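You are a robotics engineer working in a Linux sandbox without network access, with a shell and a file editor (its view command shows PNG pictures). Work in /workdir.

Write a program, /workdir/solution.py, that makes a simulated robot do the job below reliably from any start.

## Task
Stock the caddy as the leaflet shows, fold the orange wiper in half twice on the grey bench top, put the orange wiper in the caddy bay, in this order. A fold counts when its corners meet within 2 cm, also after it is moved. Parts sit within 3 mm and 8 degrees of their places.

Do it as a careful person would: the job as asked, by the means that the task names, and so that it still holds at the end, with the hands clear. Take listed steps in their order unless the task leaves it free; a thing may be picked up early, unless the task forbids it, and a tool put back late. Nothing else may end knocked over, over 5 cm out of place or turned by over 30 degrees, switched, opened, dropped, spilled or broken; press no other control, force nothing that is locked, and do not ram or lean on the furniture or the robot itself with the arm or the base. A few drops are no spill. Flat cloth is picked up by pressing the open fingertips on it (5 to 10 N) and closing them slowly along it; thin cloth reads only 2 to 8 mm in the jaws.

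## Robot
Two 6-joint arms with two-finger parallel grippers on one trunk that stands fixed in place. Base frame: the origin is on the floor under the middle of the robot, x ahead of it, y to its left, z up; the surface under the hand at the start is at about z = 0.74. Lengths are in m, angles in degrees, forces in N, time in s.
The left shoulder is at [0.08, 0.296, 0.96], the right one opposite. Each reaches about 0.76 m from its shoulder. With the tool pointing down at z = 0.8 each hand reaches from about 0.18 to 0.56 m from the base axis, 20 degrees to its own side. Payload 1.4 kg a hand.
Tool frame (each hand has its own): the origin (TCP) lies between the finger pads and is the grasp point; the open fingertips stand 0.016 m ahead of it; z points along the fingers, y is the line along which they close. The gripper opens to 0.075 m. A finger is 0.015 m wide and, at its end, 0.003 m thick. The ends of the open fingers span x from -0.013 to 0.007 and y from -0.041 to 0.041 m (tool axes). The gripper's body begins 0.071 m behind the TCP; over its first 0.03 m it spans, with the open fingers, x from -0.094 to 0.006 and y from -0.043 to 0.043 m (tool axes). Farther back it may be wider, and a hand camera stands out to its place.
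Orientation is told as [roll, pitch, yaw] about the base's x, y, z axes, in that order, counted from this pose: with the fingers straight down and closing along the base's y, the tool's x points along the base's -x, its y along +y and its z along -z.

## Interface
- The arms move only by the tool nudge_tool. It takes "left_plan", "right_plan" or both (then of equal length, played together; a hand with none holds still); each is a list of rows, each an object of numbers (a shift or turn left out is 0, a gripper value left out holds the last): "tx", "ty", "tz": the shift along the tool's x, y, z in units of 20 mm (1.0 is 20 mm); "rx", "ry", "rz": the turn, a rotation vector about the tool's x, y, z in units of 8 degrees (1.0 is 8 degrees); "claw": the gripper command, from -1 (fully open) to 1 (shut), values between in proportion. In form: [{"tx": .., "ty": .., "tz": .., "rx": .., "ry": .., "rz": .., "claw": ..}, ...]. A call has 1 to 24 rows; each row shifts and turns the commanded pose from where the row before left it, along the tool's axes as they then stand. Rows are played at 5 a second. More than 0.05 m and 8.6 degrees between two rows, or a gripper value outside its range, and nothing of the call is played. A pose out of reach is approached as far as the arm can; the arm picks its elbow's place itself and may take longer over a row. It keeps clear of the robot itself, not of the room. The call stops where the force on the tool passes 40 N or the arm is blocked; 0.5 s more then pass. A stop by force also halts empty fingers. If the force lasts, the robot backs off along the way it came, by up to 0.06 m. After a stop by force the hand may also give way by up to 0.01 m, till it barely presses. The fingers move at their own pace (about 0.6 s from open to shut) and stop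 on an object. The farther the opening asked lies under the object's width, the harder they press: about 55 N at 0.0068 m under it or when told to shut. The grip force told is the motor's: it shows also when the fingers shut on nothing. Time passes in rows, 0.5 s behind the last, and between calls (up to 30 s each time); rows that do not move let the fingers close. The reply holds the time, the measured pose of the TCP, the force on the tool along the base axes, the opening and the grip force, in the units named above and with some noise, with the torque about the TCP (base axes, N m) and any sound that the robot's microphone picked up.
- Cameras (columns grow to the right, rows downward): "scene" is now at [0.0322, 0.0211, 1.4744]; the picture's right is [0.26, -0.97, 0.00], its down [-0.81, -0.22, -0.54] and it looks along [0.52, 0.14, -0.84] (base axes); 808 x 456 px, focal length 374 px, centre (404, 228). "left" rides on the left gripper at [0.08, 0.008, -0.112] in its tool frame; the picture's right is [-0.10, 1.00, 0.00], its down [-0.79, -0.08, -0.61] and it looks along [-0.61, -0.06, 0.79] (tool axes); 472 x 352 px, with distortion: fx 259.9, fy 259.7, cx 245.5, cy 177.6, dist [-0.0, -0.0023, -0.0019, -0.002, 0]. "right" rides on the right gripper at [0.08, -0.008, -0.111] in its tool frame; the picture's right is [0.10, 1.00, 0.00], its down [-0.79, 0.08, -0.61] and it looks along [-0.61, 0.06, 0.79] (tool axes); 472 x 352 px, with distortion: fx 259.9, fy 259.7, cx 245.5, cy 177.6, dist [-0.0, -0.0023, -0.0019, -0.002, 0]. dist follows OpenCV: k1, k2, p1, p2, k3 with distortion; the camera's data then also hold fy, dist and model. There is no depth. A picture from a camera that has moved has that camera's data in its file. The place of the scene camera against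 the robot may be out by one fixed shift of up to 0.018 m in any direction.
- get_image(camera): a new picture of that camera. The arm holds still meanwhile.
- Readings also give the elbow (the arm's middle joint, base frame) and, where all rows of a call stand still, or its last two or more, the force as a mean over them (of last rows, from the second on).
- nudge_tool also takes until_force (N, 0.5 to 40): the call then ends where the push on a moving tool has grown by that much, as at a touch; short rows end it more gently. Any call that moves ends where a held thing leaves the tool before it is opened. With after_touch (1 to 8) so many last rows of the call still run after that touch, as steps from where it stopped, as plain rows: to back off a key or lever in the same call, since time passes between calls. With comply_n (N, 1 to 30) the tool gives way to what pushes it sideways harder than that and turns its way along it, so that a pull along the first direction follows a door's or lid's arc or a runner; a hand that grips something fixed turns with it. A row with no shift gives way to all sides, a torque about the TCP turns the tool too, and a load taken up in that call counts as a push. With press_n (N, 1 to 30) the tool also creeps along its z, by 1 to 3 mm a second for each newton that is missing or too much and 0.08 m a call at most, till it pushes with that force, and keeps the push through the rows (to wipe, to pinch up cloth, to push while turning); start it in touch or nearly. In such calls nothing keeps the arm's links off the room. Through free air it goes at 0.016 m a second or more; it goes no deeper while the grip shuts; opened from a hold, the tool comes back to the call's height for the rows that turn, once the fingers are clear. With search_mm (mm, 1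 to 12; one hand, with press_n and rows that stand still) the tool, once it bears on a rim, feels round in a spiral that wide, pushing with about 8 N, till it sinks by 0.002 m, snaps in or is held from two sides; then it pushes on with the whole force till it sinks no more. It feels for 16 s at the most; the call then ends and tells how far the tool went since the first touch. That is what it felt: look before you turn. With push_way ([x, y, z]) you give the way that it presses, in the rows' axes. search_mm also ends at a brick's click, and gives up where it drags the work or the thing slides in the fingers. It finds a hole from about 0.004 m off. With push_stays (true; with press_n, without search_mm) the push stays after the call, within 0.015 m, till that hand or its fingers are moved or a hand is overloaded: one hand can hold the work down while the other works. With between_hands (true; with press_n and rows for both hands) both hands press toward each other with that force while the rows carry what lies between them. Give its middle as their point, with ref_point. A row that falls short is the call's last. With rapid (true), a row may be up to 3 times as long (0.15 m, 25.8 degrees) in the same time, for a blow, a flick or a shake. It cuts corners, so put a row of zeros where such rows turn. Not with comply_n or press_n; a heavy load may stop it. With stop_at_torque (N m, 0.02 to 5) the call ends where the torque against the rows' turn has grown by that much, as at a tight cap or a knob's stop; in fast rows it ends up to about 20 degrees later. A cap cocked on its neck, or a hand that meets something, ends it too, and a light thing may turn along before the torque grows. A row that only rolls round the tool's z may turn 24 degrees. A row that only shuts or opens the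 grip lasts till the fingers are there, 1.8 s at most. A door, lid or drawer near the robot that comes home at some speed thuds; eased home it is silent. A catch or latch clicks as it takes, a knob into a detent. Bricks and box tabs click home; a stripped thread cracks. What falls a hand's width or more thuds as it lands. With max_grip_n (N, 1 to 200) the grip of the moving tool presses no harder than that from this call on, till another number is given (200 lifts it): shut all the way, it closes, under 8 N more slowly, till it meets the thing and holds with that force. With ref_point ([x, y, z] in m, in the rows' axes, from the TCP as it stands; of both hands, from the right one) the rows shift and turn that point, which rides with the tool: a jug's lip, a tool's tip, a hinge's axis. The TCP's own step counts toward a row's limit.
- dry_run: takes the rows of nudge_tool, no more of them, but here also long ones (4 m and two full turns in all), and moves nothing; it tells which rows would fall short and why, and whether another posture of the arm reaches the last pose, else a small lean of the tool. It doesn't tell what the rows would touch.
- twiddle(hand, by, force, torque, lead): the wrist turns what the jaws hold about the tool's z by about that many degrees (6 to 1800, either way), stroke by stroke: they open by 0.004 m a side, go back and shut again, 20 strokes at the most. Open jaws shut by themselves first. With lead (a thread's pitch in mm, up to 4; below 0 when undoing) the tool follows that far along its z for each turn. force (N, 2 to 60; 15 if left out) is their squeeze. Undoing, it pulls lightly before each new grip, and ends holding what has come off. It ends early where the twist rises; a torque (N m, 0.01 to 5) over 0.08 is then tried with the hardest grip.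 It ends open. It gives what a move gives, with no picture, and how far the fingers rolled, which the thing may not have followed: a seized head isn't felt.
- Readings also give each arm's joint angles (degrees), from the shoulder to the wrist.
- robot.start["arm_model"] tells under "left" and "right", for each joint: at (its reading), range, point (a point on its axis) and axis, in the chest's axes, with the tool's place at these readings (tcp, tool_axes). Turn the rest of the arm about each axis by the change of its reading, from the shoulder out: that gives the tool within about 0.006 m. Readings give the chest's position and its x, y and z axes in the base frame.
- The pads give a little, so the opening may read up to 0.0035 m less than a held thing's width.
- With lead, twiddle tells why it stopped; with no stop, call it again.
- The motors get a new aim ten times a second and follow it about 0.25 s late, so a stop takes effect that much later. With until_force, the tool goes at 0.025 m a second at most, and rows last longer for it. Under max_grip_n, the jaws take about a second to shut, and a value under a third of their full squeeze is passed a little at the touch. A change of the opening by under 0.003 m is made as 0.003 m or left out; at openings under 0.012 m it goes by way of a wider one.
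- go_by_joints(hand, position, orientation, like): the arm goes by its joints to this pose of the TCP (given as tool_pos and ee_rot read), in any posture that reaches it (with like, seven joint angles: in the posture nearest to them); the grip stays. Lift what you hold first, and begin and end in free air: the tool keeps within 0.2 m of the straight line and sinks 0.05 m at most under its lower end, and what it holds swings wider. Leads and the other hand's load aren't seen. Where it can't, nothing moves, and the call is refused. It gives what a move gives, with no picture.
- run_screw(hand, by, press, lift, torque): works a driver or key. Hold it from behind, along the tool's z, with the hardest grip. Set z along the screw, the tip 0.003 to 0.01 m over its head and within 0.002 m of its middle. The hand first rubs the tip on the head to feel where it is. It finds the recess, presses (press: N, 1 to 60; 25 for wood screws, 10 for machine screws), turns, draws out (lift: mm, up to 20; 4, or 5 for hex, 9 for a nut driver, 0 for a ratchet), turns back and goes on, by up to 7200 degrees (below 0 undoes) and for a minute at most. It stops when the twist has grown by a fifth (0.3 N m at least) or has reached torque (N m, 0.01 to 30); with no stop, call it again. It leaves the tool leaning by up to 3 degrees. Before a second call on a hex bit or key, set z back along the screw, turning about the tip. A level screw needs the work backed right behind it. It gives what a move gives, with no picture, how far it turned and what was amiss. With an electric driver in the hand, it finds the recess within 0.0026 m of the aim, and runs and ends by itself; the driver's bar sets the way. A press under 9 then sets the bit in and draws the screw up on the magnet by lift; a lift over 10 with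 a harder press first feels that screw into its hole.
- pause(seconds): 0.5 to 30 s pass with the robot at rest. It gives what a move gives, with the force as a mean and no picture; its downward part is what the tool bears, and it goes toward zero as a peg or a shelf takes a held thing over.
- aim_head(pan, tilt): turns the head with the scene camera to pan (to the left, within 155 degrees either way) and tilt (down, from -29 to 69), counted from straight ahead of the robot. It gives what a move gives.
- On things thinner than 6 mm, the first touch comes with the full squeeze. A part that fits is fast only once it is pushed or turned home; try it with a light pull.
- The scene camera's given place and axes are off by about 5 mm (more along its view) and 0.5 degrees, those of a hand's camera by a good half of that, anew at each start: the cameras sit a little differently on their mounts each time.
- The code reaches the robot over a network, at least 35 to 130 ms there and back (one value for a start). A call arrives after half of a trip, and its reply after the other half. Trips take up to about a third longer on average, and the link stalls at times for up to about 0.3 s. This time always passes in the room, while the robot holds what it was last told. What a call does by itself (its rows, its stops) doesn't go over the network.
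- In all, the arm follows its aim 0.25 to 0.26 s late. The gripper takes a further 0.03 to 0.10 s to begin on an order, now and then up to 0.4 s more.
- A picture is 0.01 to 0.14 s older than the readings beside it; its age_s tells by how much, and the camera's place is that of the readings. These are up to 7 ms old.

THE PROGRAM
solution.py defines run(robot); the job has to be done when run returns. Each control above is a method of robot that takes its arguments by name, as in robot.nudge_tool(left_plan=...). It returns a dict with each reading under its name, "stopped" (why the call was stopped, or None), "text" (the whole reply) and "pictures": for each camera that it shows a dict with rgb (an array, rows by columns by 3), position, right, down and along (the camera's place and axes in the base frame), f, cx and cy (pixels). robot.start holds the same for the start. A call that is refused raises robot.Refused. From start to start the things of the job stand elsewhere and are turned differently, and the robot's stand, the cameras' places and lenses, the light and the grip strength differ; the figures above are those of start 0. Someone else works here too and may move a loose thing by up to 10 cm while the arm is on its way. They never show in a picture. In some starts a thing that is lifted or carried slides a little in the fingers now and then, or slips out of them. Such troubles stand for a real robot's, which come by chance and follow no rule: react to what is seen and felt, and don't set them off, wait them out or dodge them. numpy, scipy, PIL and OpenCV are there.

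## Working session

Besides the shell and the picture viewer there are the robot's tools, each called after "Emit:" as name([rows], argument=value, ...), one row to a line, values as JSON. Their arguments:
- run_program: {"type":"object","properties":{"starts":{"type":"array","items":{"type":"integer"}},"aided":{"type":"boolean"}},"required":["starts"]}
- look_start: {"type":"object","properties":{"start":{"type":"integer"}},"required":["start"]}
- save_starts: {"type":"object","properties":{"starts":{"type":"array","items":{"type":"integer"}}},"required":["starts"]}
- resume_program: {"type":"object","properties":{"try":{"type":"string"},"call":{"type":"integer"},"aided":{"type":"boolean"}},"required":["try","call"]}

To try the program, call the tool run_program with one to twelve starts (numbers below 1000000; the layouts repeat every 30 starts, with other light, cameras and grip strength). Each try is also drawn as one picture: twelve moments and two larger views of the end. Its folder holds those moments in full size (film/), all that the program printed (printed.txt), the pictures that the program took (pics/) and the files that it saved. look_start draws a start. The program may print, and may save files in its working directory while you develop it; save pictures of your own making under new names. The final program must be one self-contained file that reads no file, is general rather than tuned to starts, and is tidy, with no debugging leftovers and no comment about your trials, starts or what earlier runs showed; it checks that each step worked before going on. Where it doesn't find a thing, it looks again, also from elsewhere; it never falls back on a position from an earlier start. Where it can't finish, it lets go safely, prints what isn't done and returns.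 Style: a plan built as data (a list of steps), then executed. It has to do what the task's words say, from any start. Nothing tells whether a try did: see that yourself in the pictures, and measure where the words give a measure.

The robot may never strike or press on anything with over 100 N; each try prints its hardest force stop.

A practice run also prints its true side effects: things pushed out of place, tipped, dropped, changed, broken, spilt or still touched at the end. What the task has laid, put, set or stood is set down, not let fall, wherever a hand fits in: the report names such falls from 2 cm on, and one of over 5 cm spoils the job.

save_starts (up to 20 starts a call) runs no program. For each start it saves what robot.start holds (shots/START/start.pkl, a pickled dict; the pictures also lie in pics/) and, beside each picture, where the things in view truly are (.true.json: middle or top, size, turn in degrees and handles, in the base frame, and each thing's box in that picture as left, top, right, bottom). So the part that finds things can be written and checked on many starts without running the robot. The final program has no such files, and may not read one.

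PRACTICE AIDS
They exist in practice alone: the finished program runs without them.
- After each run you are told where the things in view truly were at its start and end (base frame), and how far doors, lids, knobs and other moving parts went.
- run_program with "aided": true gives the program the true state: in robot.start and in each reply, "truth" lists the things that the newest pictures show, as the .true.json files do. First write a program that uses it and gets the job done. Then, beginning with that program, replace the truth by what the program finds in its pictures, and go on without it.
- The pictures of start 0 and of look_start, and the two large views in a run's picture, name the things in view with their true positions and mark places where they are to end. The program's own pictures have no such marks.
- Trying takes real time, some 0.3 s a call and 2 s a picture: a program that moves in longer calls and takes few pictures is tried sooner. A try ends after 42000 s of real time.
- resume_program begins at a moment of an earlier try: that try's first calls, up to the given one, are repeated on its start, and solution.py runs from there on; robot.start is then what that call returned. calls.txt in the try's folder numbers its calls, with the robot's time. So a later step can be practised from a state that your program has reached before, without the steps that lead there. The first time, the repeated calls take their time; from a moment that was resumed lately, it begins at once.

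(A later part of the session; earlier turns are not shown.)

```bash
cd /workdir/dev; cat ed.py
cp -r src src_bak197; python3 - <<'E'
from ed import *
between(F,'INTO_BAY = [','# Stations of a corner','''INTO_BAY = [([(0.15, 0.19, 0.1)], (20, 0, 0)),
            ([(0.15, 0.145, 0.1), (0.14, 0.122, 0.09), (0.12, 0.1, 0.072), (0.098, 0.078, 0.052), (0.076, 0.056, 0.034)], (30, 5, 0)),
            ([(0.056, 0.036, 0.016), (0.04, 0.018, 0)], (30, 0, 0))]
''')
E
sed -n 14,24p src/66_folding.py | cut -c1-100
```

```text
def sub(f,a,b,n=1):
    f='src/'+f if '/' not in f else f
    s=open(f).read(); assert a in s,(f,a); open(f,'w').write(s.replace(a,b) if n==0 else s.replace(a,b,n))
def between(f,a,b,new):
    f='src/'+f if '/' not in f else f
    s=open(f).read(); i=s.index(a); j=s.index(b,i) if b else len(s); open(f,'w').write(s[:i]+new+s[j:])
W,H,S,F,R,ST,SV='60_wiper.py','62_handling.py','64_spreading.py','66_folding.py','90_run.py','50_stocking.py','45_survey.py'
            ([(0.073, 0.067)], (50, 25, 10)),
            ([(0.046, 0.04), (0.029, 0.026), (0.021, 0.014)], (60, 0, 0))]
INTO_BAY = [([(0.15, 0.19, 0.1)], (20, 0, 0)),
            ([(0.15, 0.145, 0.1), (0.14, 0.122, 0.09), (0.12, 0.1, 0.072), (0.098, 0.078, 0.052), (0
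            ([(0.056, 0.036, 0.016), (0.04, 0.018, 0)], (30, 0, 0))]
# Stations of a corner that is shifted: the share of the shift that is still to go, and the height.
SHIFTING = [(-0.5, 0.03), (0, 0.03), (0, 0.012)]
END_GAP, CREEP, STOW_GAP = 0.03, 0.003, 0.06
CORNER_OPENING = 0.036
# Inward of the near edge and of the side: what a corner's shift loses in landing, the shift that
# bares the corner below, and for a number of plies the top corner's place from the lowest one.
```

```bash
cd /workdir/dev; python3 - <<'E'
from ed import *
sub(F,'END_GAP, CREEP, STOW_GAP = 0.03, 0.003, 0.06','END_GAP, CREEP, STOW_GAP = 0.03, 0.001, 0.018')
between(F,'def stow_wiper',None,'''def stow_wiper(rig, room, outline):
    """Hang the folded cloth from its open edge, close to its four corners, and lay it out in the bay from right to left."""
    edge = side_edge(Outline(outline.view, z=room.floor(outline.middle) + 0.002), "left")
    axes, inset = take_edge(rig, room, "left", edge, STOW_GAP, 4)
    ST('closed')  #dbg
    corner = at_height(carry(room.caddy, BAY_MIDDLE + [-HALF_SIDE / 2, HALF_SIDE / 2, 0]), BAY_Z)
    place = Hem.running(corner, heading_of(room.caddy[:3, 0]), HALF_SIDE, mirrored=True)
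    axes = rolled(axes, 0, heading_of(place.along) - heading_of(edge.along))
    for stations, angles in INTO_BAY:
        track = corner + inset * place.along + np.array(stations) @ [place.inward, UP, place.along]
        if stations is INTO_BAY[0][0]:
            carry_wiper(rig, room, {"left": track[0]}, {"left": rolled(axes, *angles)}, stiffness=hinged(place.along))
        else:
            lead_wiper(rig, room, {"left": track}, {"left": rolled(axes, *angles)}, stiffness=hinged(place.along), step=0.02)
    slip_off(rig, "left", 0.035)
    room.lowest = {}


''')
between(F,'# The patch of bench, along','# Stations of a held edge','''# The patch of bench, along the edge and inward from the fingertips, that shows once all plies are gathered.
BARED = {2: Chart((-0.02, -0.024), (-0.005, -0.015), 0.002), 4: Chart((-0.008, -0.024), (0.007, -0.015), 0.002)}
''')
E
cat >> xlib.py <<'E'
def touches(hem,corners,a=0.016,b=0.016):
    return {hand:[Pinch(corner+np.array([a,b])@hem.ways(hand),level(heading_of(hem.along)+turn),0.001,facing=hem.inward,weight=2.5,cost=(turn/20)**2) for turn in (0,-20,20)] for hand,corner in corners.items()}
def drag(rig,room,holds,shifts,weight=2.5,tag='drag'):
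    hover_over(rig,room,holds,0.025); c0=TC()
    weights=dict.fromkeys(holds,weight); misses=touch_down(rig,{h:x.pose() for h,x in holds.items()},weights); t0=tips(rig,holds)
    n=int(max(map(np.linalg.norm,shifts.values()))/0.005)+2
    rig.press({h:[shifted(x.pose(),misses[h]+s*shifts[h]) for s in line(0,1,n)] for h,x in holds.items()},{h:[weight*(0.5*unit(shifts[h])-UP)]*n for h in holds}); t1=tips(rig,holds); c1=TC()
    lift_off(rig,weights,0.045); [rig.look(h) for h in holds]; c2=TC()
    for h in holds:
        ks=({'left':(1,0),'right':(2,3)}[h] if np.linalg.norm(c0[0]-c0[3])>0.2 else (3,2,1,0))
        dbg('ST ',h[0],'want',fmt(shifts[h][:2]),'tip',fmt((t1[h]-t0[h])[:2]),'held',fmt((c1-c0)[ks[0]]),'free',*[fmt((c2-c0)[k]) for k in ks])
    ST(f'{tag} v{_D.n-1}')
E
cat > x2.py <<'E'
def run(robot):
    rig,room=begin(robot,IDS); o=look_over(rig,room); hem=Hem.near(o)
    seen=sight_plies(rig,room,o,SIDE,2); c=TC(); dbg('ST toperr',[fmt((seen[h][0]-c[k])[:2]) for h,k in (('left',1),('right',2))])
    def to(a,b,tag):
        c=TC(); tops={'left':at_height(c[1],WIPER_Z),'right':at_height(c[2],WIPER_Z)}; low={'left':c[0],'right':c[3]}
        sh={h:at_height(low[h]+np.r_[d,0]/1e3-tops[h],0) for h,d in zip(SIDE,(a,b))}
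        drag(rig,room,choose_holds(room,touches(hem,tops)),sh,tag=tag)
    to((-6,0),(-6,0),'over'); to((0,-8),(0,-6),'right8'); to((0,-2),(0,2),'home')
    o=look_over(rig,room); fold_second(rig,room,o); _D.tag='fold2'; o=look_over(rig,room)
    for stage in range(2):
        hem=Hem.near(o); c=hem.corners['left']; w=hem.ways('left'); P=lambda a,b: c+np.array([a,b])/1e3@w
        stroke(rig,room,'left',P(12,60),P(12,0),0.010,tag='brush10')
        drag(rig,room,choose_holds(room,touches(hem,{'left':at_height(c,room.floor(c)+0.004)},0.018,0.018),rig.arms['right'].balls),{'left':np.zeros(3)},4.0,'pat')
        o=look_over(rig,room)
        if not stage: stow_wiper(rig,room,o); _D.tag='stow'; o=look_over(rig,room)
    hem=Hem.near(o); c=hem.corners['left']
    drag(rig,room,choose_holds(room,touches(hem,{'left':at_height(c,room.floor(c)+0.004)},0.04,0.06),rig.arms['right'].balls),{'left':0.01*hem.along},2.5,'back10')
    look_over(rig,room)
E
./X2.sh x2.py 197_start0 318
```

```text
(no output)
```

Emit:
resume_program(try="197_start0", call=318, aided=true)

```text
start 0: the program ran to its end; ended at 662 s after 115 calls; force stops 0; side effects: none; picture: runs/199_start0/film.png
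truly, at the start (base frame, m): spirit bottle middle [0.304, 0.44, 0.778], turned 89.0 degrees; grease pot middle [0.709, 0.355, 0.764], turned -65.0 degrees; polish bottle middle [0.298, 0.344, 0.774], turned 88.0 degrees; swab tube middle [0.407, 0.429, 0.78], turned 78.0 degrees; brass brush middle [0.587, 0.288, 0.781], turned -69.0 degrees; go gauge middle [0.465, 0.403, 0.773], turned -94.0 degrees; loupe middle [0.537, 0.34, 0.761], turned -34.0 degrees; no-go gauge middle [0.393, 0.343, 0.773], turned -64.0 degrees; bristle brush middle [0.352, 0.333, 0.781], turned -68.0 degrees; orange wiper middle [0.424, -0.151, 0.764], its own corners [[0.425, -0.152, 0.741], [0.429, -0.251, 0.747], [0.478, -0.137, 0.753], [0.371, -0.069, 0.741]], 18% lying open; grey bench top top [0.598, -0.06, 0.74], turned -90.0 degrees; caddy bay top [0.398, 0.155, 0.744], turned -90.0 degrees; care caddy middle [0.448, 0.155, 0.752], turned -90.0 degrees
truly, at the end (base frame, m): oil bottle middle [0.57, 0.229, 0.788], turned -162.0 degrees; spirit bottle middle [0.57, 0.193, 0.781], turned -37.0 degrees; grease pot middle [0.569, 0.155, 0.768], turned -11.0 degrees; polish bottle middle [0.57, 0.117, 0.778], turned -40.0 degrees; swab tube middle [0.57, 0.082, 0.784], turned 66.0 degrees; brass brush middle [0.522, 0.23, 0.785], turned -74.0 degrees; go gauge middle [0.521, 0.191, 0.776], turned -177.0 degrees; loupe middle [0.52, 0.154, 0.765], turned -46.0 degrees; no-go gauge middle [0.522, 0.117, 0.776], turned -89.0 degrees; bristle brush middle [0.521, 0.081, 0.785], turned -93.0 degrees; orange wiper middle [0.394, 0.142, 0.755], its own corners [[0.322, 0.198, 0.745], [0.345, 0.008, 0.741], [0.349, 0.241, 0.745], [0.324, 0.214, 0.745]], 31% lying open; grey bench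 top top [0.598, -0.06, 0.74], turned -90.0 degrees; caddy bay top [0.398, 0.155, 0.744], turned -90.0 degrees
```

```bash
cd /workdir/dev; ./T.sh
```

```text
c2 x L (-3,-30,2) R (46,-24,4)
c5 toperr ['(-2,2)', '(-0,3)']
c14  l want (-3,30) tip (-4,24) held (-3,25,-2) free (-2,27,-2) (1,15,0)
c14  r want (-52,24) tip (-52,23) held (-53,25,-2) free (-53,28,1) (-27,23,0)
c14 over v5 L (-6,-18,0) R (20,-19,5)
c23  l want (6,10) tip (6,8) held (5,7,0) free (5,8,0) (6,6,0)
c23  r want (-20,13) tip (-20,12) held (-20,12,1) free (-20,12,-2) (-14,12,0)
c23 right8 v7 L (-7,-16,0) R (14,-19,3)
c32  l want (7,14) tip (7,11) held (6,10,2) free (7,10,2) (0,0,0)
c32  r want (-14,21) tip (-12,20) held (-10,22,6) free (-11,15,0) (-10,14,-2)
c32 home v9 L (0,-6,2) R (13,-18,5)
c34 x L (0,-6,2) R (13,-18,5)
c36 taking L (0,-6,2) R (13,-18,5)
c45 closed [0.0022]
c53 down L (-1,-7,2) R (87,175,19)
c57 fold2 L (-2,-7,2) R (98,196,16)
c61 touched L (-2,-7,2) R (98,197,16)
c63 tips (0,-0,1) (-4,2,-1)
c64 brush10 v18 L (-2,-7,2) R (100,199,16)
c70  l want (0,0) tip (0,-0) held (0,1,0) free (0,0,0) (0,0,0)
c70 pat v19 L (-2,-7,2) R (100,199,16)
c72 fold2 L (-2,-7,2) R (100,199,16)
c74 taking L (-2,-7,2) R (100,199,16)
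c80 closed [0.006]
c81 closed (2,3,3) (25,-4,19) (-73,-162,-22) all 190
c85 down (1,7,4) (23,8,19) (33,-194,-17) all 205
c89 stow L (0,6,6) R (-10,231,6)
c93 touched L (0,6,6) R (-10,231,6)
c95 tips (-1,-1,0) (-3,-0,-2)
c96 brush10 v26 (2,18,0) (26,38,0) (23,-191,-4) all 229
c103  l want (0,0) tip (-0,0) held (0,0,0) free (0,0,0) (1,4,0) (0,-3,0) (0,-1,0)
c103 pat v27 (2,16,0) (27,43,0) (23,-190,-4) all 233
c105 stow (2,16,0) (27,43,0) (23,-190,-4) all 233
c113  l want (2,-10) tip (5,-13) held (0,0,0) free (0,0,0) (0,0,0) (0,0,0) (0,0,0)
c113 back10 v29 (2,16,0) (27,43,0) (23,-190,-4) all 233
c115 stow (2,16,0) (27,43,0) (23,-190,-4) all 233
```

```bash
cd /workdir/dev; cat > al.py <<'E'
import sys,re,glob
for R in sorted(glob.glob(f'../runs/{sys.argv[1]}_*')):
    buf=[]; p=None
    for l in open(R+'/log.txt'):
        m=re.match(r'\[\d+s c(\d+) t([\d.]+)\] (.*)',l)
        if not m: continue
        x=m[3]
        if x.startswith('PLIES'):
            f=lambda k:''.join(h if e!='False' and max(abs(int(v)) for v in e[1:-1].split(','))>7 else '' for h,e in zip('LR',re.findall(k+r' (\S+)',x)))
            p='v'+x.split()[1]+('!t'+f('toperr') if f('toperr') else '')+('!l'+f('lowerr') if f('lowerr') else '')
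        if x.startswith('ST look') and p: buf.append(p+' '+re.sub(r'[LR] ','',x[8:]).replace(') (','|').strip('()')); p=None
        if x.startswith('RESULT'):
            if x.split()[1]=='align' and buf: print(R[17:],' > '.join(buf),x.split()[2][0])
            buf=[]
E
python3 al.py 197 | cut -c1-200
```

```text
0 v88 -3,-30,2|46,-24,4 > v92!tL 12,-26,3|-8,6,2 F
0 v95!tL 12,-26,3|-8,6,2 > v99!tL 35,8,0|-7,38,3 > v103 0,12,6|-1,18,6 > v107 -4,-6,4|1,4,6 T
0 v164 34,-4,2|28,-4,16 > v168 -2,-9,7|-8,8,6 T
1 v176!lL 22,5,-9|29,5,5 > v180 -6,-16,-4|11,9,6 > v184 4,3,-2|-9,18,1 > v188!tL -14,-34,-8|-2,8,5 F
1 v191!tL -14,-34,-8|-2,8,5 > v195!tLR!lLR -38,-25,-10|15,-16,7 > v199!tLR!lL -69,-55,-12|45,-12,8 F
1 v202!tL!lL -69,-55,-12|45,-12,8 F
2 v96 36,7,5|34,14,1 > v100 -11,-6,10|-12,8,-4 > v104 -5,-9,9|9,2,1 > v108 -5,-6,9|1,12,-1 T
2 v189!tL!lL -27,4,9|30,1,18 > v193!lL 1,2,4|4,8,11 > v197!tL!lL -21,-9,3|-2,3,9 > v201!tL!lL 3,2,5|4,2,9 > v205!tL!lL -21,-17,6|-1,3,6 F
2 v208!lL -21,-17,6|-1,3,6 > v212!lL 3,3,6|11,11,6 > v216!lL -9,-12,0|1,7,7 > v220 2,-9,5|5,8,3 > v224!tL -15,-9,3|9,12,7 T
22 v101 26,-3,-2|26,2,17 > v105!tR 0,-7,1|-6,18,13 > v109!tR!lR 3,-11,3|-27,13,12 > v113!tR -1,-3,4|-30,22,13 > v117 0,-9,2|-4,7,15 T
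22 v187 38,-5,4|28,3,2 > v191 5,-20,4|-5,14,4 > v195 3,-3,8|-2,8,6 T
25 v187!tL!lR 30,-16,10|20,-15,-1 > v191!tR 3,-8,19|-16,43,-5 > v195!tR -18,-19,9|-4,38,2 F
25 v198 -18,-19,9|-4,38,2 F
25 v201!tR -18,-19,9|-4,38,2 F
26 v94 23,-3,5|30,0,0 > v98 -2,-14,2|-2,7,0 > v102 0,-5,3|4,6,1 T
26 v177!tR 15,2,-1|22,22,2 > v181!tR 1,-6,3|8,32,4 > v185 1,-8,5|10,14,6 > v189 -4,-8,5|5,14,2 T
3 v103!tL 38,-3,-1|30,0,3 > v107 26,-5,1|-3,5,5 > v111 29,43,0|-8,12,7 F
3 v114!tL 29,43,0|-8,12,7 > v118!tL!lL 26,51,10|-8,-2,3 F
3 v152 28,-7,-6|28,-7,5 > v156 4,-5,4|-9,13,0 > v160!tR 3,-9,1|2,7,2 T
4 v132!lL 13,14,-17|39,20,17 > v136!lL -13,-7,-12|5,12,18 > v140!tR!lL 12,10,-18|13,14,20 F
4 v143!lL 12,10,-18|13,14,20 > v147!tL!lL -13,-53,-18|-1,9,18 > v151!tL!lL -10,-14,-2|16,11,15 > v155!tLR!lL 5,-21,-12|12,14,14 F
4 v158!tLR!lL 5,-21,-12|12,14,14 > v162!tLR!lL -22,-36,-3|17,31,-2 > v166!tL!lL 4,0,1|-2,20,3 F
4 v189!tLR 51,-17,22|22,3,0 > v193!tR!lR 46,1,19|-18,17,0 F
4 v196!tR!lR 46,1,19|-18,17,0 > v200!tR 5,-6,20|-33,54,4 F
4 v203!tR!lR 5,-6,20|-33,54,4 > v207!lR 0,-15,20|-13,7,1 > v211!tR 0,-9,19|3,7,2 > v215!tR 9,-5,20|-1,13,1 T
5 v116!tL!lR 35,-20,3|9,-22,-21 > v120!tLR!lR 13,-9,15|-31,-1,-8 F
5 v123!tLR!lR 13,-9,15|-31,-1,-8 > v127!tLR!lR 5,-12,15|-69,33,-21 F
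5 v173 24,12,8|38,6,13 > v177!tR -1,-20,16|2,22,19 > v181!tR -3,-6,12|3,19,19 T
6 v125 28,10,0|-2,15,-2 > v129 -7,-6,1|-2,10,0 T
6 v208!tL 28,-4,12|35,4,11 > v212!tLR!lR -10,-10,10|-11,9,6 > v216!tR!lR -8,-6,5|-10,36,8 > v220!tR 2,-5,3|1,48,16 F
6 v223 2,-5,3|1,48,16 > v227!tR 1,-8,2|6,14,6 > v231!tR 4,6,3|9,3,5 > v235!tR!lR -3,-8,1|31,-19,10 > v239!tR!lR 0,-15,3|23,-51,2 F
8 v126 4,-17,20|28,-18,5 > v130!tR -3,-8,17|-2,14,5 > v134!tR -2,-11,19|-8,43,4 T
```

```bash
cd /workdir/dev; cat > idx.py <<'E'
import glob,pickle,numpy as np
from scipy.spatial.distance import pdist
out=[]
for R in sorted(glob.glob('../runs/*_start*')):
    if int(R.split('/')[-1][:3])<135: continue
    for k,f in enumerate(sorted(glob.glob(R+'/v*.pkl'))):
        d=pickle.load(open(f,'rb')); w=d['truth'].get('orange wiper')
        if not w: continue
        v=d['view']; out.append(dict(f=f,R=R[8:],k=k,cam=d['cam'],c=np.array(w['own_corners']),top=w['top_z'],open=w['lies_open'],tool=v.get('tool'),opening=v.get('opening'),calls=d['calls']))
pickle.dump(out,open('index.pkl','wb')); print(len(out))
E
time python3 idx.py; python3 - <<'E'
import pickle,numpy as np
from scipy.spatial.distance import pdist
I=pickle.load(open('/workdir/dev/index.pkl','rb'))
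a=[f"{i['R']}:{i['k']}" for i in I if i['R'].startswith('170') and i['cam']=='left' and abs(i['opening']-0.025)<0.003 and pdist(i['c']).max()<0.06]
print(' '.join(a))
print(len({tuple(np.round(i['c'].ravel(),3)) for i in I if i['cam']=='scene' and pdist(i['c']).max()<0.07 and i['top']<0.79}))
E
```

```text
14603
170_start0:66 170_start1:53 170_start1:64 170_start10:46 170_start10:57 170_start10:123 170_start10:134 170_start15:132 170_start15:143 170_start2:59 170_start2:70 170_start22:119 170_start22:130 170_start25:55 170_start25:66 170_start25:117 170_start25:128 170_start3:53 170_start3:64 170_start9:42 170_start9:53 170_start9:118 170_start9:129
203
real	0m28.530s
user	0m3.659s
sys	0m6.786s
```

```bash
cd /workdir/dev; python3 full.py 4 0.8 170_start1:53,64 170_start10:46,57,123,134 170_start25:117,128 170_start3:53,64 170_start9:42,53,118,129 170_start2:59,70
```

```text
(no output)
```

View /workdir/view/v.png

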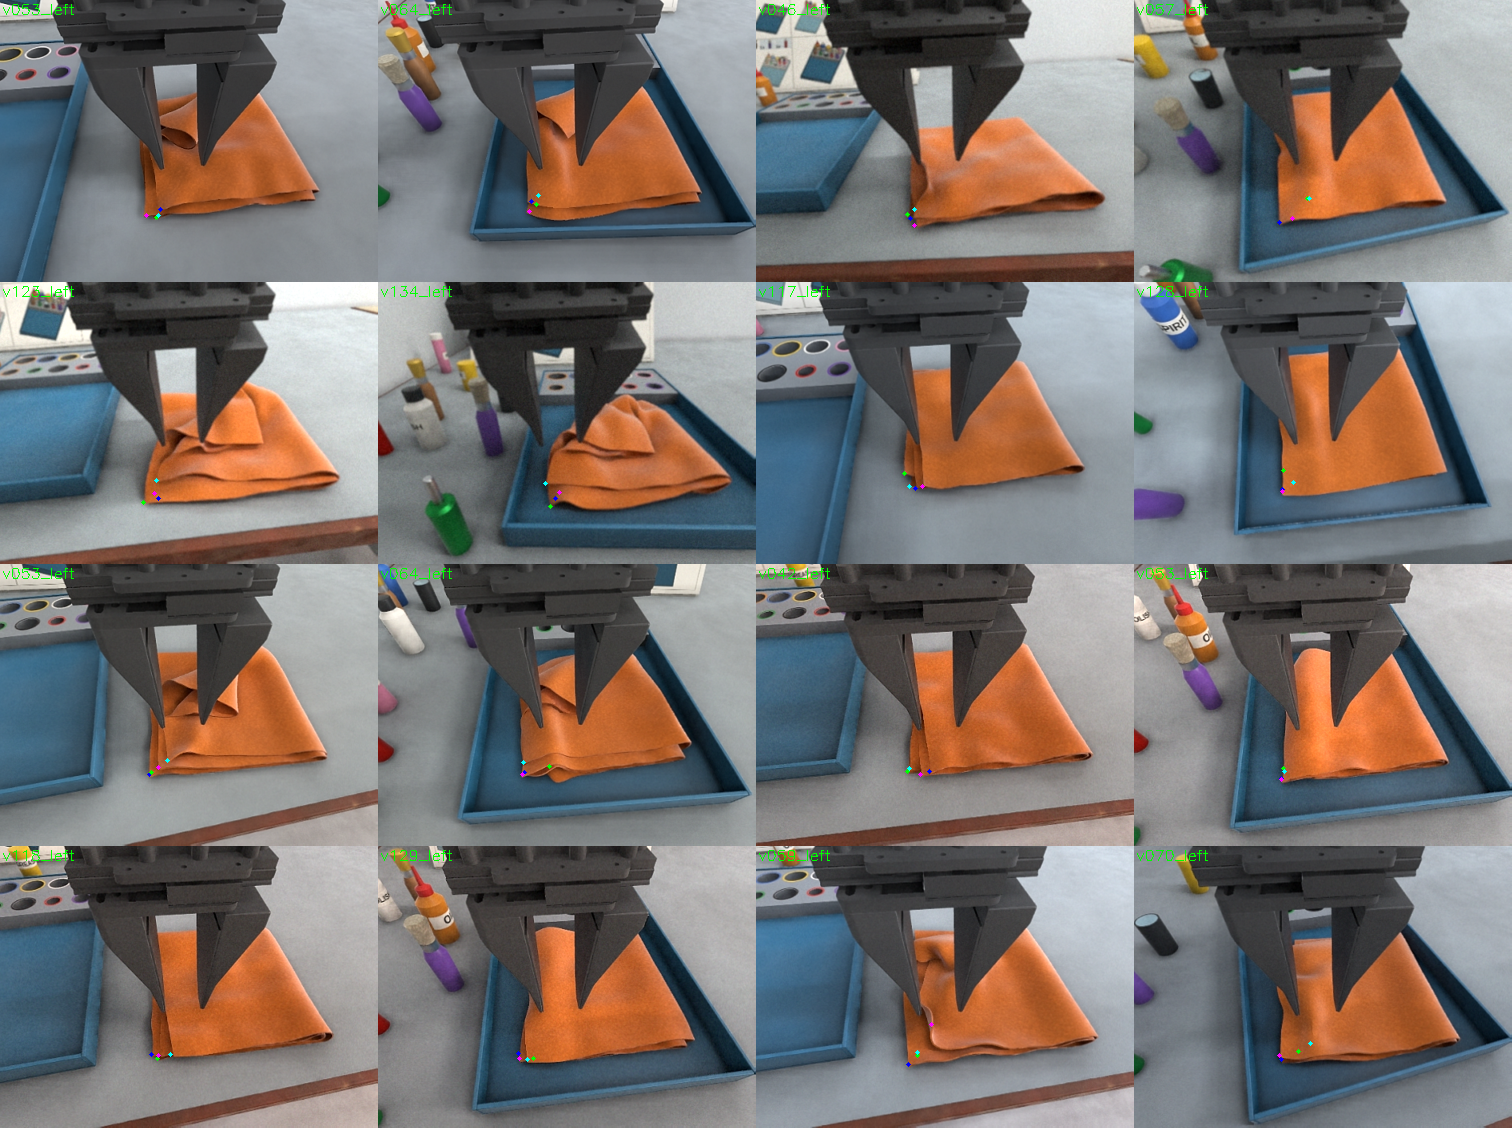

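```bash
cd /workdir/dev; python3 build.py; cat > w1.py <<'E'
import pickle,lib
from lib import *
lib.dbg=lambda *a:None
I=pickle.load(open('index.pkl','rb')); seen=set(); S=[]; H=[]
def extent(o,hem,axis,lo,hi,hand='left'):
    off=(o.points-hem.corners[hand])@hem.ways(hand).T; ws=[]
    for r in np.arange(lo,hi,0.003):
        m=np.abs(off[:,1-axis]-r)<0.002
        if m.sum()>1: ws.append(np.ptp(off[m,axis]))
    return np.median(ws) if ws else np.nan
for i in I:
    c=i['c']; key=tuple(np.round(c.ravel(),2))
    if i['cam']!='scene' or key in seen or i['top']>0.785: continue
    d=pdist(c); four=d.max()<0.07; two=np.sort(d)[1]<0.06 and np.sort(d)[2]>0.22
    if not (four or two): continue
    seen.add(key)
    try: o=Outline(load_view(i['f']),z=c[:,2].min()+0.002); hem=Hem.near(o)
    except Exception as e: continue
    if not o.sure.all(): continue
    w=hem.ways('left'); t=c@w.T
    if four: S.append((i['R'],i['k'],extent(o,hem,1,0.015,0.04),extent(o,hem,0,0.015,0.04),np.ptp(t[:,1]),np.ptp(t[:,0]),d.max(),o.area,np.ptp(c[:,2])))
    elif hem.along[1]<-0.9 and hem.length>0.2:
        k=np.argsort(t[:,1])
        for hand,p in (('left',k[:2]),('right',k[2:])): H.append((i['R'],i['k'],extent(o,hem,0,0.015,0.05,hand),np.ptp(t[p,0]),extent(o,hem,1,0.015,0.04),np.ptp(t[p,1])))
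pickle.dump((S,H),open('w1.pkl','wb'))
im=np.full((420,1680,3),255,np.uint8)
def plot(k,xs,ys,x0,tag,cols=None):
    for g in range(0,70,10):
        cv2.line(im,(k*420+10,410-g*6),(k*420+410,410-g*6),(220,220,220)); cv2.line(im,(k*420+10+g*6,10),(k*420+10+g*6,410),(220,220,220)); cv2.putText(im,str(x0+g),(k*420+g*6,419),0,0.35,(0,0,0))
    for j,(x,y) in enumerate(zip(xs,ys)):
        if 0<x*1e3-x0<66: cv2.circle(im,(int(k*420+10+(x*1e3-x0)*6),int(410-y*6e3)),2,(0,0,255) if cols is not None and cols[j] else (255,0,0),-1)
    cv2.putText(im,tag,(k*420+20,25),0,0.5,(0,0,0))
s=np.array([r[2:] for r in S]); h=np.array([r[2:] for r in H])
plot(0,s[:,0],s[:,2],125,'stack width vs y spread',s[:,6]>0.013); plot(1,s[:,1],s[:,3],125,'stack length vs x spread',s[:,6]>0.013); plot(2,h[:,0],h[:,1],125,'strip width vs x off'); plot(3,h[:,2],h[:,3],260,'strip length vs y off')
cv2.imwrite('../view/v.png',im); print(len(S),len(H))
E
time python3 w1.py
```

```text
161 364
real	1m0.142s
user	0m55.130s
sys	0m5.263s
```

View /workdir/view/v.png

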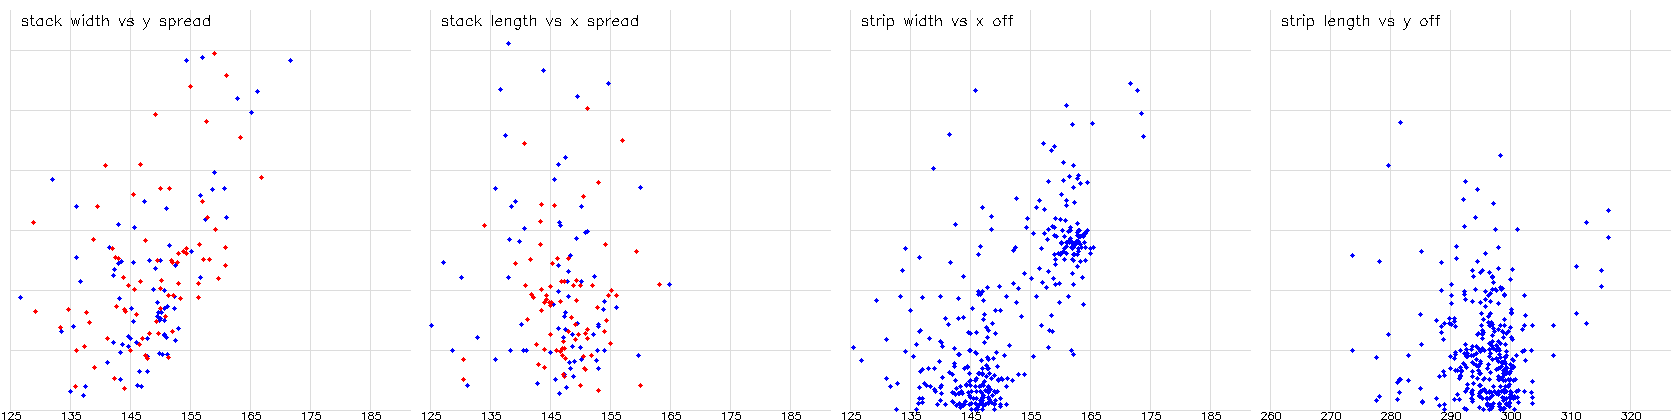

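```bash
cd /workdir/dev; cat > w2.py <<'E'
import sys,re,glob,numpy as np
for pat in sys.argv[1:]:
  for R in sorted(glob.glob(f'../runs/{pat}_*')):
    go=None; flat=None
    for l in open(R+'/log.txt'):
        m=re.match(r'\[\d+s c(\d+) t([\d.]+)\] (.*)',l)
        if not m: continue
        x=m[3]
        if x.startswith('RESULT') and x.split()[1] in('drawback','turnover','unfold','reopen'): go=x.split()[1]
        if x.startswith('# spread'): 
            if 'view' in x: area,view=x.split()[2],x.split()[-1]
        if x.startswith('wiper flat'): flat=np.array(eval(re.search(r'\[\[.*?\]\]',x)[0])); top=x.split(']] ')[1].split()[1]; ch=None
        if x.startswith('chosen'): ch=x[x.index('['):]
        if x.startswith('closed ['): op=x[7:]
        if x.startswith('ST fold1') and flat is not None:
            c=flat; near=np.argsort(c[:,0])[:2]; far=np.argsort(c[:,0])[2:]; nl,nr=sorted(near,key=lambda k:-c[k,1]); fl,fr=sorted(far,key=lambda k:-c[k,1]); d=lambda a,b:round(1e3*np.linalg.norm(c[a]-c[b]))
            print(R[8:].replace('_start',':'),'v'+view,go and go[:4],round(float(area)/0.09,2),top[3:],'l',d(nl,fl),'r',d(nr,fr),'n',d(nl,nr),'f',d(fl,fr),x[9:]); flat=None
E
python3 w2.py 197 170 168 | sort -k3,3 -s
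```

```text
197:1 v169 draw 0.88 56 l 241 r 275 n 290 f 293 L (22,5,-9) R (29,5,5)
197:2 v89 draw 0.82 65 l 242 r 263 n 278 f 289 L (36,7,5) R (34,14,1)
197:0 v81 turn 0.87 67 l 189 r 284 n 283 f 291 L (-3,-30,2) R (46,-24,4)
197:2 v182 turn 0.8 59 l 180 r 207 n 284 f 280 L (-27,4,9) R (30,1,18)
197:0 v157 unfo 0.88 69 l 279 r 255 n 293 f 241 L (34,-4,2) R (28,-4,16)
197:22 v94 unfo 0.9 56 l 288 r 281 n 290 f 275 L (26,-3,-2) R (26,2,17)
197:22 v180 unfo 0.9 54 l 277 r 289 n 286 f 264 L (38,-5,4) R (28,3,2)Traceback (most recent call last):
  File "/workdir/dev/w2.py", line 13, in <module>
    if x.startswith('chosen'): ch=x[x.index('['):]
                                    ~~~~~~~^^^^^
ValueError: substring not found
```

```bash
cd /workdir/dev; sed -i "/startswith('chosen')/d" w2.py; python3 w2.py 197 170 168 | sort -k3,3 -s | sed 's/ [lrnf] / /g'; for r in 168 170; do grep -h "middle = ends_on\|0.014 \* level\|HALF_SIDE \* hem.inward" $(ls -d ../runs/${r}_*|head -1)/solution.py | cut -c1-200; done
```

```text
197:1 v169 draw 0.88 56 241 275 290 293 L (22,5,-9) R (29,5,5)
197:2 v89 draw 0.82 65 242 263 278 289 L (36,7,5) R (34,14,1)
197:25 v180 draw 0.87 56 271 266 285 280 L (30,-16,10) R (20,-15,-1)
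197:4 v125 draw 0.95 63 283 283 276 272 L (13,14,-17) R (39,20,17)
197:4 v182 draw 0.87 57 261 251 269 285 L (51,-17,22) R (22,3,0)
197:6 v201 draw 0.89 66 290 244 289 285 L (28,-4,12) R (35,4,11)
170:0 v23 draw 0.81 67 258 226 259 289 L (30,-9,7) R (70,25,-8)
170:15 v39 draw 0.97 68 291 258 285 279 L (29,-20,2) R (49,-17,-9)
170:2 v37 draw 0.95 56 291 280 286 286 L (28,-7,13) R (31,-2,11)
170:3 v31 draw 0.89 6 269 265 289 287 L (13,-14,8) R (34,-12,1)
170:6 v40 draw 0.79 67 235 218 290 285 L (32,-5,2) R (16,-20,1)
170:8 v65 draw 0.79 7 246 219 267 278 L (17,-11,-15) R (78,4,3)
168:0 v32 draw 0.84 58 204 259 293 296 L (59,-10,2) R (61,-2,11)
168:22 v40 draw 0.86 57 248 274 268 283 L (46,3,4) R (55,5,2)
168:3 v37 draw 0.8 6 198 201 287 287 L (44,-11,4) R (27,-2,4)
168:5 v42 draw 0.86 62 279 227 294 293 L (-243,10,2) R (-224,8,-15)
168:6 v90 draw 0.9 56 264 278 273 285 L (18,14,-13) R (29,16,-2)
197:0 v81 turn 0.87 67 189 284 283 291 L (-3,-30,2) R (46,-24,4)
197:2 v182 turn 0.8 59 180 207 284 280 L (-27,4,9) R (30,1,18)
197:5 v164 turn 0.79 67 216 191 280 255 L (24,12,8) R (38,6,13)
197:8 v119 turn 0.82 61 189 200 287 276 L (4,-17,20) R (28,-18,5)
170:15 v114 turn 0.92 64 272 275 271 295 L (-6,-5,0) R (2,1,12)
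170:22 v97 turn 0.79 58 216 187 277 263 L (-23,17,8) R (27,3,2)
170:25 v29 turn 0.8 59 221 201 277 288 L (20,5,7) R (0,18,1)
170:5 v29 turn 0.82 58 220 234 283 276 L (24,-13,5) R (47,-11,5)
168:3 v100 turn 0.8 61 201 208 281 277 L (-3,-26,13) R (28,-19,-7)
168:6 v29 turn 0.85 58 192 242 289 278 L (18,-9,-3) R (28,-6,3)
168:6 v79 turn 0.81 69 209 207 285 276 L (-203,37,-13) R (-173,21,-6)
197:0 v157 unfo 0.88 69 279 255 293 241 L (34,-4,2) R (28,-4,16)
197:22 v94 unfo 0.9 56 288 281 290 275 L (26,-3,-2) R (26,2,17)
197:22 v180 unfo 0.9 54 277 289 286 264 L (38,-5,4) R (28,3,2)
197:26 v87 unfo 0.91 59 285 277 294 280 L (23,-3,5) R (30,0,0)
197:26 v170 unfo 0.88 65 274 254 273 279 L (15,2,-1) R (22,22,2)
197:3 v96 unfo 0.91 56 287 280 299 281 L (38,-3,-1) R (30,0,3)
197:3 v145 unfo 0.91 6 287 278 282 288 L (28,-7,-6) R (28,-7,5)
197:5 v109 unfo 0.9 68 275 275 248 249 L (35,-20,3) R (9,-22,-21)
197:6 v118 unfo 0.95 54 284 274 278 280 L (28,10,0) R (-2,15,-2)
170:0 v122 unfo 0.84 74 264 247 279 267 L (19,0,1) R (41,7,2)
170:1 v23 unfo 0.85 67 258 262 285 268 L (39,32,-11) R (-8,19,-13)
170:1 v152 unfo 0.87 67 256 258 281 277 L (53,-13,8) R (21,-7,-3)
170:10 v24 unfo 0.88 66 260 284 294 272 L (24,14,-9) R (15,10,2)
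170:10 v97 unfo 0.87 59 261 290 290 262 L (22,0,7) R (27,-1,5)
170:2 v121 unfo 0.8 73 246 268 293 260 L (23,-8,5) R (30,-6,9)
170:25 v91 unfo 0.85 69 258 237 287 270 L (19,-10,-3) R (26,0,3)
170:3 v88 unfo 0.85 66 269 270 275 274 L (32,-22,8) R (44,-4,3)
170:6 v97 unfo 0.91 58 287 259 294 271 L (28,-12,4) R (18,-22,-11)
170:9 v20 unfo 0.9 64 293 263 297 282 L (27,-2,2) R (28,-2,1)
170:9 v92 unfo 0.92 55 289 289 292 259 L (27,1,5) R (26,1,7)
168:1 v42 unfo 0.84 7 236 265 293 281 L (-224,-7,5) R (-242,-27,-4)
168:1 v42 unfo 0.84 71 224 244 295 276 L (1,-6,7) R (-12,-8,2)
168:10 v21 unfo 0.9 58 273 294 292 267 L (1,-20,16) R (28,-20,0)
168:10 v113 unfo 0.87 62 282 273 272 268 L (29,0,9) R (25,13,2)
168:15 v42 unfo 0.88 67 278 268 278 257 L (30,20,7) R (-2,14,0)
168:15 v100 unfo 0.83 72 222 249 290 287 L (26,8,7) R (14,19,1)
168:2 v23 unfo 0.9 66 282 236 294 271 L (10,15,-15) R (28,-1,-1)
168:2 v73 unfo 0.82 69 270 277 252 249 L (14,15,-6) R (30,2,-4)
168:9 v134 unfo 0.96 53 296 282 297 291 L (27,8,0) R (4,8,-3)
        middle = ends_on(outline, Hem({hand: corner + HALF_SIDE * hem.inward - 0.014 * level(0) for hand, corner in hem.corners.items()}))
        middle = ends_on(outline, Hem({hand: corner + HALF_SIDE * hem.inward - 0.014 * level(0) for hand, corner in hem.corners.items()}))
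```

```bash
cd /workdir/dev; awk '/^def tip_in/,/^def tip_of/' src/40_room.py; grep -n "^FINGER\|^TIP" src/*.py
cat >> xlib.py <<'E'
def crease_pleat(rig,room,o,hand,share=0.5,gap=0.004,opening=0.04,weight=7.0,facing=None):
    edge=side_edge(Outline(o.view,z=room.floor(o.middle)+0.004),hand); p=edge.corners['left']+share*edge.length*edge.along
    ps=[Pinch(at_height(p+(gap+g)*edge.inward,room.floor(p)+0.003),edge.along,opening,facing=f*edge.inward,weight=weight) for f,g in ((1,-0.007),(-1,0.007)) if facing in (None,f)]
    holds=choose_holds(room,{hand:ps},rig.arms[other(hand)].balls); hover_over(rig,room,holds,0.04)
    oo=Outline(rig.look(hand),p,p[2]); off=(oo.points[oo.sure]-p)@np.c_[edge.along,edge.inward]; m=(np.abs(off[:,0])<0.03)&(np.abs(off[:,1])<0.02)
    d=np.median(off[m,1]) if m.sum()>10 else 0; dbg('ST sighted',round(1e3*d))
    hold=close_on(rig,{hand:holds[hand].moved(pose_of(d*edge.inward))})[hand]; ST(f'closed v{_D.n-1}')
    return edge,hold
def unpleat(rig,room,hand,hold,end,weight=3.0):
    rig.look(hand); ST(f'down v{_D.n-1}')
    rig.shift({hand:0*UP},jaws={hand:0.04},rest=2); rig.shift({hand:0.05*UP}); rig.look(hand); ST(f'free v{_D.n-1}')
E
cat > x3.py <<'E'
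def run(robot):
    rig,room=begin(robot,IDS); o=look_over(rig,room); hand='right'
    edge,hold=crease_pleat(rig,room,o,hand); t=hold.pinch.at(0)
    def go(st,tag): lead_wiper(rig,room,{hand:t+np.array(st)@[edge.inward,UP]},{hand:hold.axes},step=0.02); rig.look(hand); ST(f'{tag} v{_D.n-1}')
    go([(0.01,0.05),(0.03,0.09)],'half'); go([(0.06,0.14),(0.07,0.18)],'hang'); rig.look('scene')
    go([(0.06,0.145),(0.03,0.11),(-0.0,0.08),(-0.03,0.05),(-0.06,0.012)],'laid')
    unpleat(rig,room,hand,hold,None); o=look_over(rig,room)
E
./X2.sh x3.py 197_start0 430
```

```text
def tip_in(axes):
    """The point between the fingertips' rear edges, at the height of their lowest point, from the TCP."""
    return axes @ (FINGER_END + [0.007, 0, 0]) - UP * 0.015 * np.maximum(axes[..., 2:, 0], 0)


def tip_of(pose):
src/10_arm.py:12:FINGER_END = np.array([0.0, 0.0, 0.016])
src/10_arm.py:15:FINGER_SHAPE = [(0.014, -0.010, 0.003), (0.005, -0.018, 0.004), (-0.005, -0.027, 0.005), (-0.015, -0.036, 0.007),
src/30_deck.py:169:FINGERTIPS = np.array([[0.005, -0.0385, 0.015], [0.005, 0.0385, 0.015]])
src/64_spreading.py:4:TIP_DEPTH = 0.019
```

Emit:
resume_program(try="197_start0", call=430, aided=true)

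```text
start 0: the program ran to its end; ended at 685 s after 25 calls; force stops 0; side effects: none; picture: runs/200_start0/film.png
truly, at the start (base frame, m): spirit bottle middle [0.304, 0.44, 0.778], turned 89.0 degrees; grease pot middle [0.709, 0.355, 0.764], turned -65.0 degrees; polish bottle middle [0.298, 0.344, 0.774], turned 88.0 degrees; swab tube middle [0.407, 0.429, 0.78], turned 78.0 degrees; brass brush middle [0.587, 0.288, 0.781], turned -69.0 degrees; go gauge middle [0.465, 0.403, 0.773], turned -94.0 degrees; loupe middle [0.537, 0.34, 0.761], turned -34.0 degrees; no-go gauge middle [0.393, 0.343, 0.773], turned -64.0 degrees; bristle brush middle [0.352, 0.333, 0.781], turned -68.0 degrees; orange wiper middle [0.424, -0.151, 0.764], its own corners [[0.425, -0.152, 0.741], [0.429, -0.251, 0.747], [0.478, -0.137, 0.753], [0.371, -0.069, 0.741]], 18% lying open; grey bench top top [0.598, -0.06, 0.74], turned -90.0 degrees; caddy bay top [0.398, 0.155, 0.744], turned -90.0 degrees; care caddy middle [0.448, 0.155, 0.752], turned -90.0 degrees
truly, at the end (base frame, m): oil bottle middle [0.57, 0.229, 0.788], turned -162.0 degrees; spirit bottle middle [0.57, 0.193, 0.781], turned -37.0 degrees; grease pot middle [0.569, 0.155, 0.768], turned -11.0 degrees; polish bottle middle [0.57, 0.117, 0.778], turned -40.0 degrees; swab tube middle [0.57, 0.082, 0.784], turned 66.0 degrees; brass brush middle [0.522, 0.23, 0.785], turned -74.0 degrees; go gauge middle [0.521, 0.191, 0.776], turned -177.0 degrees; loupe middle [0.52, 0.154, 0.765], turned -46.0 degrees; no-go gauge middle [0.522, 0.117, 0.777], turned -89.0 degrees; bristle brush middle [0.521, 0.082, 0.785], turned -93.0 degrees; orange wiper middle [0.355, -0.118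, 0.76], its own corners [[0.367, -0.115, 0.741], [0.304, -0.083, 0.746], [0.299, -0.033, 0.741], [0.302, -0.045, 0.742]], 20% lying open; grey bench top top [0.598, -0.06, 0.74], turned -90.0 degrees; caddy bay top [0.398, 0.155, 0.744], turned -90.0 degrees
```

```bash
cd /workdir/dev; ./T.sh; python3 full.py 4 0.8 200_start0:2,3,4,5,6,7,9,10
```

```text
c2 x (-6,-3,4) (1,-6,6) (3,-29,30) all 42
c4 sighted 4
c12 closed [0.0018]
c12 closed v3 (-6,-3,3) (1,-5,5) (7,-34,28) all 45
c14 half v4 (-7,-2,2) (2,0,2) (3,-27,15) all 31
c16 hang v5 (-59,67,-27) (-61,84,-27) (-53,77,70) all 117
c19 laid v7 (-66,70,1) (-68,83,0) (-64,30,4) all 107
c20 down v8 (-66,70,1) (-68,83,0) (-64,30,4) all 107
c23 free v9 (-65,70,1) (-68,82,0) (-63,32,5) all 107
c25 x (-65,70,1) (-68,82,0) (-63,32,5) all 107
```

View /workdir/view/v.png

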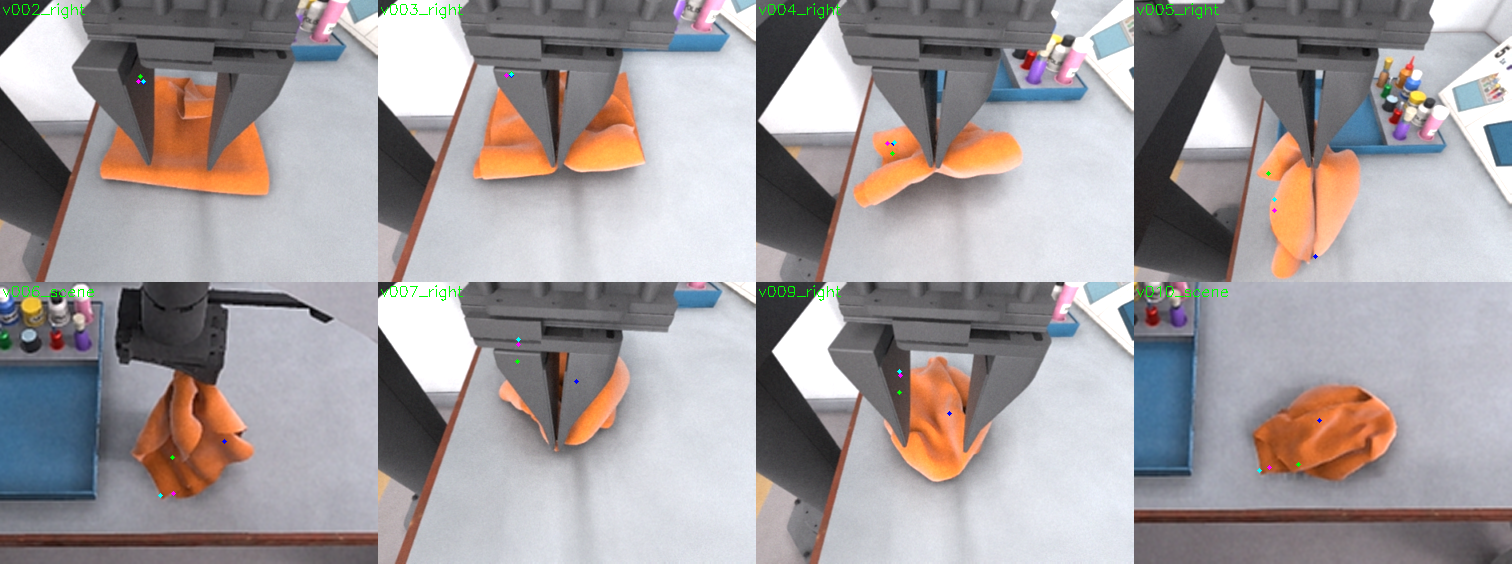

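```bash
cd /workdir/dev; cat >> xlib.py <<'E'
def apex_grip(rig,room,o,hand,depth=0.022,heading=-45,facing=None,pinned=0):
    o=Outline(o.view,z=room.floor(o.middle)+0.004); tip=o.frame[(o.frame@level(heading)).argmax()]; ahead=unit(at_height(o.frame.mean(0)-tip,0)); across=np.cross(UP,ahead)
    def ps(tip,fs):
        if pinned: GATHERS[5]=(depth,pinned,5.0); return [gather(at_height(tip,WIPER_Z),ahead,f*across,5).moved(pose_of(-f*0.007*across)) for f in fs]
        return [Pinch(at_height(tip+(depth-0.007*f-0.007)*ahead,BENCH_Z),across,min(2*depth+0.016,0.075),facing=f*ahead,weight=4.5) for f in fs]
    holds=choose_holds(room,{hand:ps(tip,(facing,) if facing else (1,-1))},rig.arms[other(hand)].balls); hover_over(rig,room,holds,0.04)
    oo=Outline(rig.look(hand),tip,tip[2]); pts=oo.points[oo.sure]; t2=pts[(pts@ahead).argmin()]; d=at_height(t2-tip,0); dbg('ST sighted',fmt(d))
    if np.linalg.norm(d)>0.02: d*=0
    hold=close_on(rig,{hand:holds[hand].moved(pose_of(d))})[hand]; ST(f'closed v{_D.n-1}')
    return ahead,hold
E
cat > x4.py <<'E'
def run(robot):
    rig,room=begin(robot,IDS); o=look_over(rig,room); hand='right'
    ahead,hold=apex_grip(rig,room,o,hand,**ARGS); t=hold.pinch.at(0)
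    def go(st,tag): lead_wiper(rig,room,{hand:t+np.array(st)@[ahead,UP]},{hand:hold.axes},step=0.02); rig.look(hand); ST(f'{tag} v{_D.n-1}')
    go([(0.01,0.05),(0.04,0.11)],'half'); go([(0.08,0.18),(0.1,0.24)],'hang'); rig.look('scene')
    go([(0.1,0.2),(0.07,0.16),(0.04,0.125),(0.01,0.09),(-0.02,0.05),(-0.05,0.012)],'laid')
    unpleat(rig,room,hand,hold,None); o=look_over(rig,room)
E
./X2.sh x4.py 197_start0 430 'dict()'
```

```text
(no output)
```

Emit:
resume_program(try="197_start0", call=430, aided=true)

```text
start 0: the program ran to its end; ended at 685 s after 26 calls; force stops 0; side effects: none; picture: runs/201_start0/film.png
truly, at the start (base frame, m): spirit bottle middle [0.304, 0.44, 0.778], turned 89.0 degrees; grease pot middle [0.709, 0.355, 0.764], turned -65.0 degrees; polish bottle middle [0.298, 0.344, 0.774], turned 88.0 degrees; swab tube middle [0.407, 0.429, 0.78], turned 78.0 degrees; brass brush middle [0.587, 0.288, 0.781], turned -69.0 degrees; go gauge middle [0.465, 0.403, 0.773], turned -94.0 degrees; loupe middle [0.537, 0.34, 0.761], turned -34.0 degrees; no-go gauge middle [0.393, 0.343, 0.773], turned -64.0 degrees; bristle brush middle [0.352, 0.333, 0.781], turned -68.0 degrees; orange wiper middle [0.424, -0.151, 0.764], its own corners [[0.425, -0.152, 0.741], [0.429, -0.251, 0.747], [0.478, -0.137, 0.753], [0.371, -0.069, 0.741]], 18% lying open; grey bench top top [0.598, -0.06, 0.74], turned -90.0 degrees; caddy bay top [0.398, 0.155, 0.744], turned -90.0 degrees; care caddy middle [0.448, 0.155, 0.752], turned -90.0 degrees
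truly, at the end (base frame, m): oil bottle middle [0.57, 0.229, 0.788], turned -162.0 degrees; spirit bottle middle [0.57, 0.193, 0.781], turned -37.0 degrees; grease pot middle [0.569, 0.155, 0.768], turned -11.0 degrees; polish bottle middle [0.57, 0.117, 0.778], turned -40.0 degrees; swab tube middle [0.57, 0.082, 0.784], turned 66.0 degrees; brass brush middle [0.522, 0.23, 0.785], turned -74.0 degrees; go gauge middle [0.521, 0.191, 0.776], turned -177.0 degrees; loupe middle [0.52, 0.154, 0.765], turned -46.0 degrees; no-go gauge middle [0.522, 0.117, 0.777], turned -89.0 degrees; bristle brush middle [0.521, 0.082, 0.785], turned -93.0 degrees; orange wiper middle [0.397, -0.119, 0.755], its own corners [[0.364, -0.091, 0.743], [0.336, -0.054, 0.765], [0.343, -0.048, 0.742], [0.347, -0.043, 0.742]], 22% lying open; grey bench top top [0.598, -0.06, 0.74], turned -90.0 degrees; caddy bay top [0.398, 0.155, 0.744], turned -90.0 degrees
```

```bash
cd /workdir/dev; ./T.sh; python3 full.py 4 0.7 201_start0:2,3,4,5,6,7,9,10
```

```text
c2 x (-6,-3,4) (1,-6,6) (3,-29,30) all 42
c4 sighted (0,7,0)
c13 closed [0.0032]
c13 closed v3 (-6,-4,4) (2,-7,6) (6,-34,28) all 44
c15 half v4 (-7,-2,1) (2,-3,3) (-8,-17,13) all 23
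c17 hang v5 (-18,28,5) (-24,25,17) (-41,44,34) all 69
c20 laid v7 (-17,47,-1) (-21,42,-1) (-28,38,22) all 52
c21 down v8 (-17,47,-1) (-21,42,-1) (-28,38,22) all 52
c24 free v9 (-17,48,-1) (-21,43,-1) (-28,37,22) all 51
c26 x (-17,48,-1) (-21,43,-1) (-28,37,22) all 51
```

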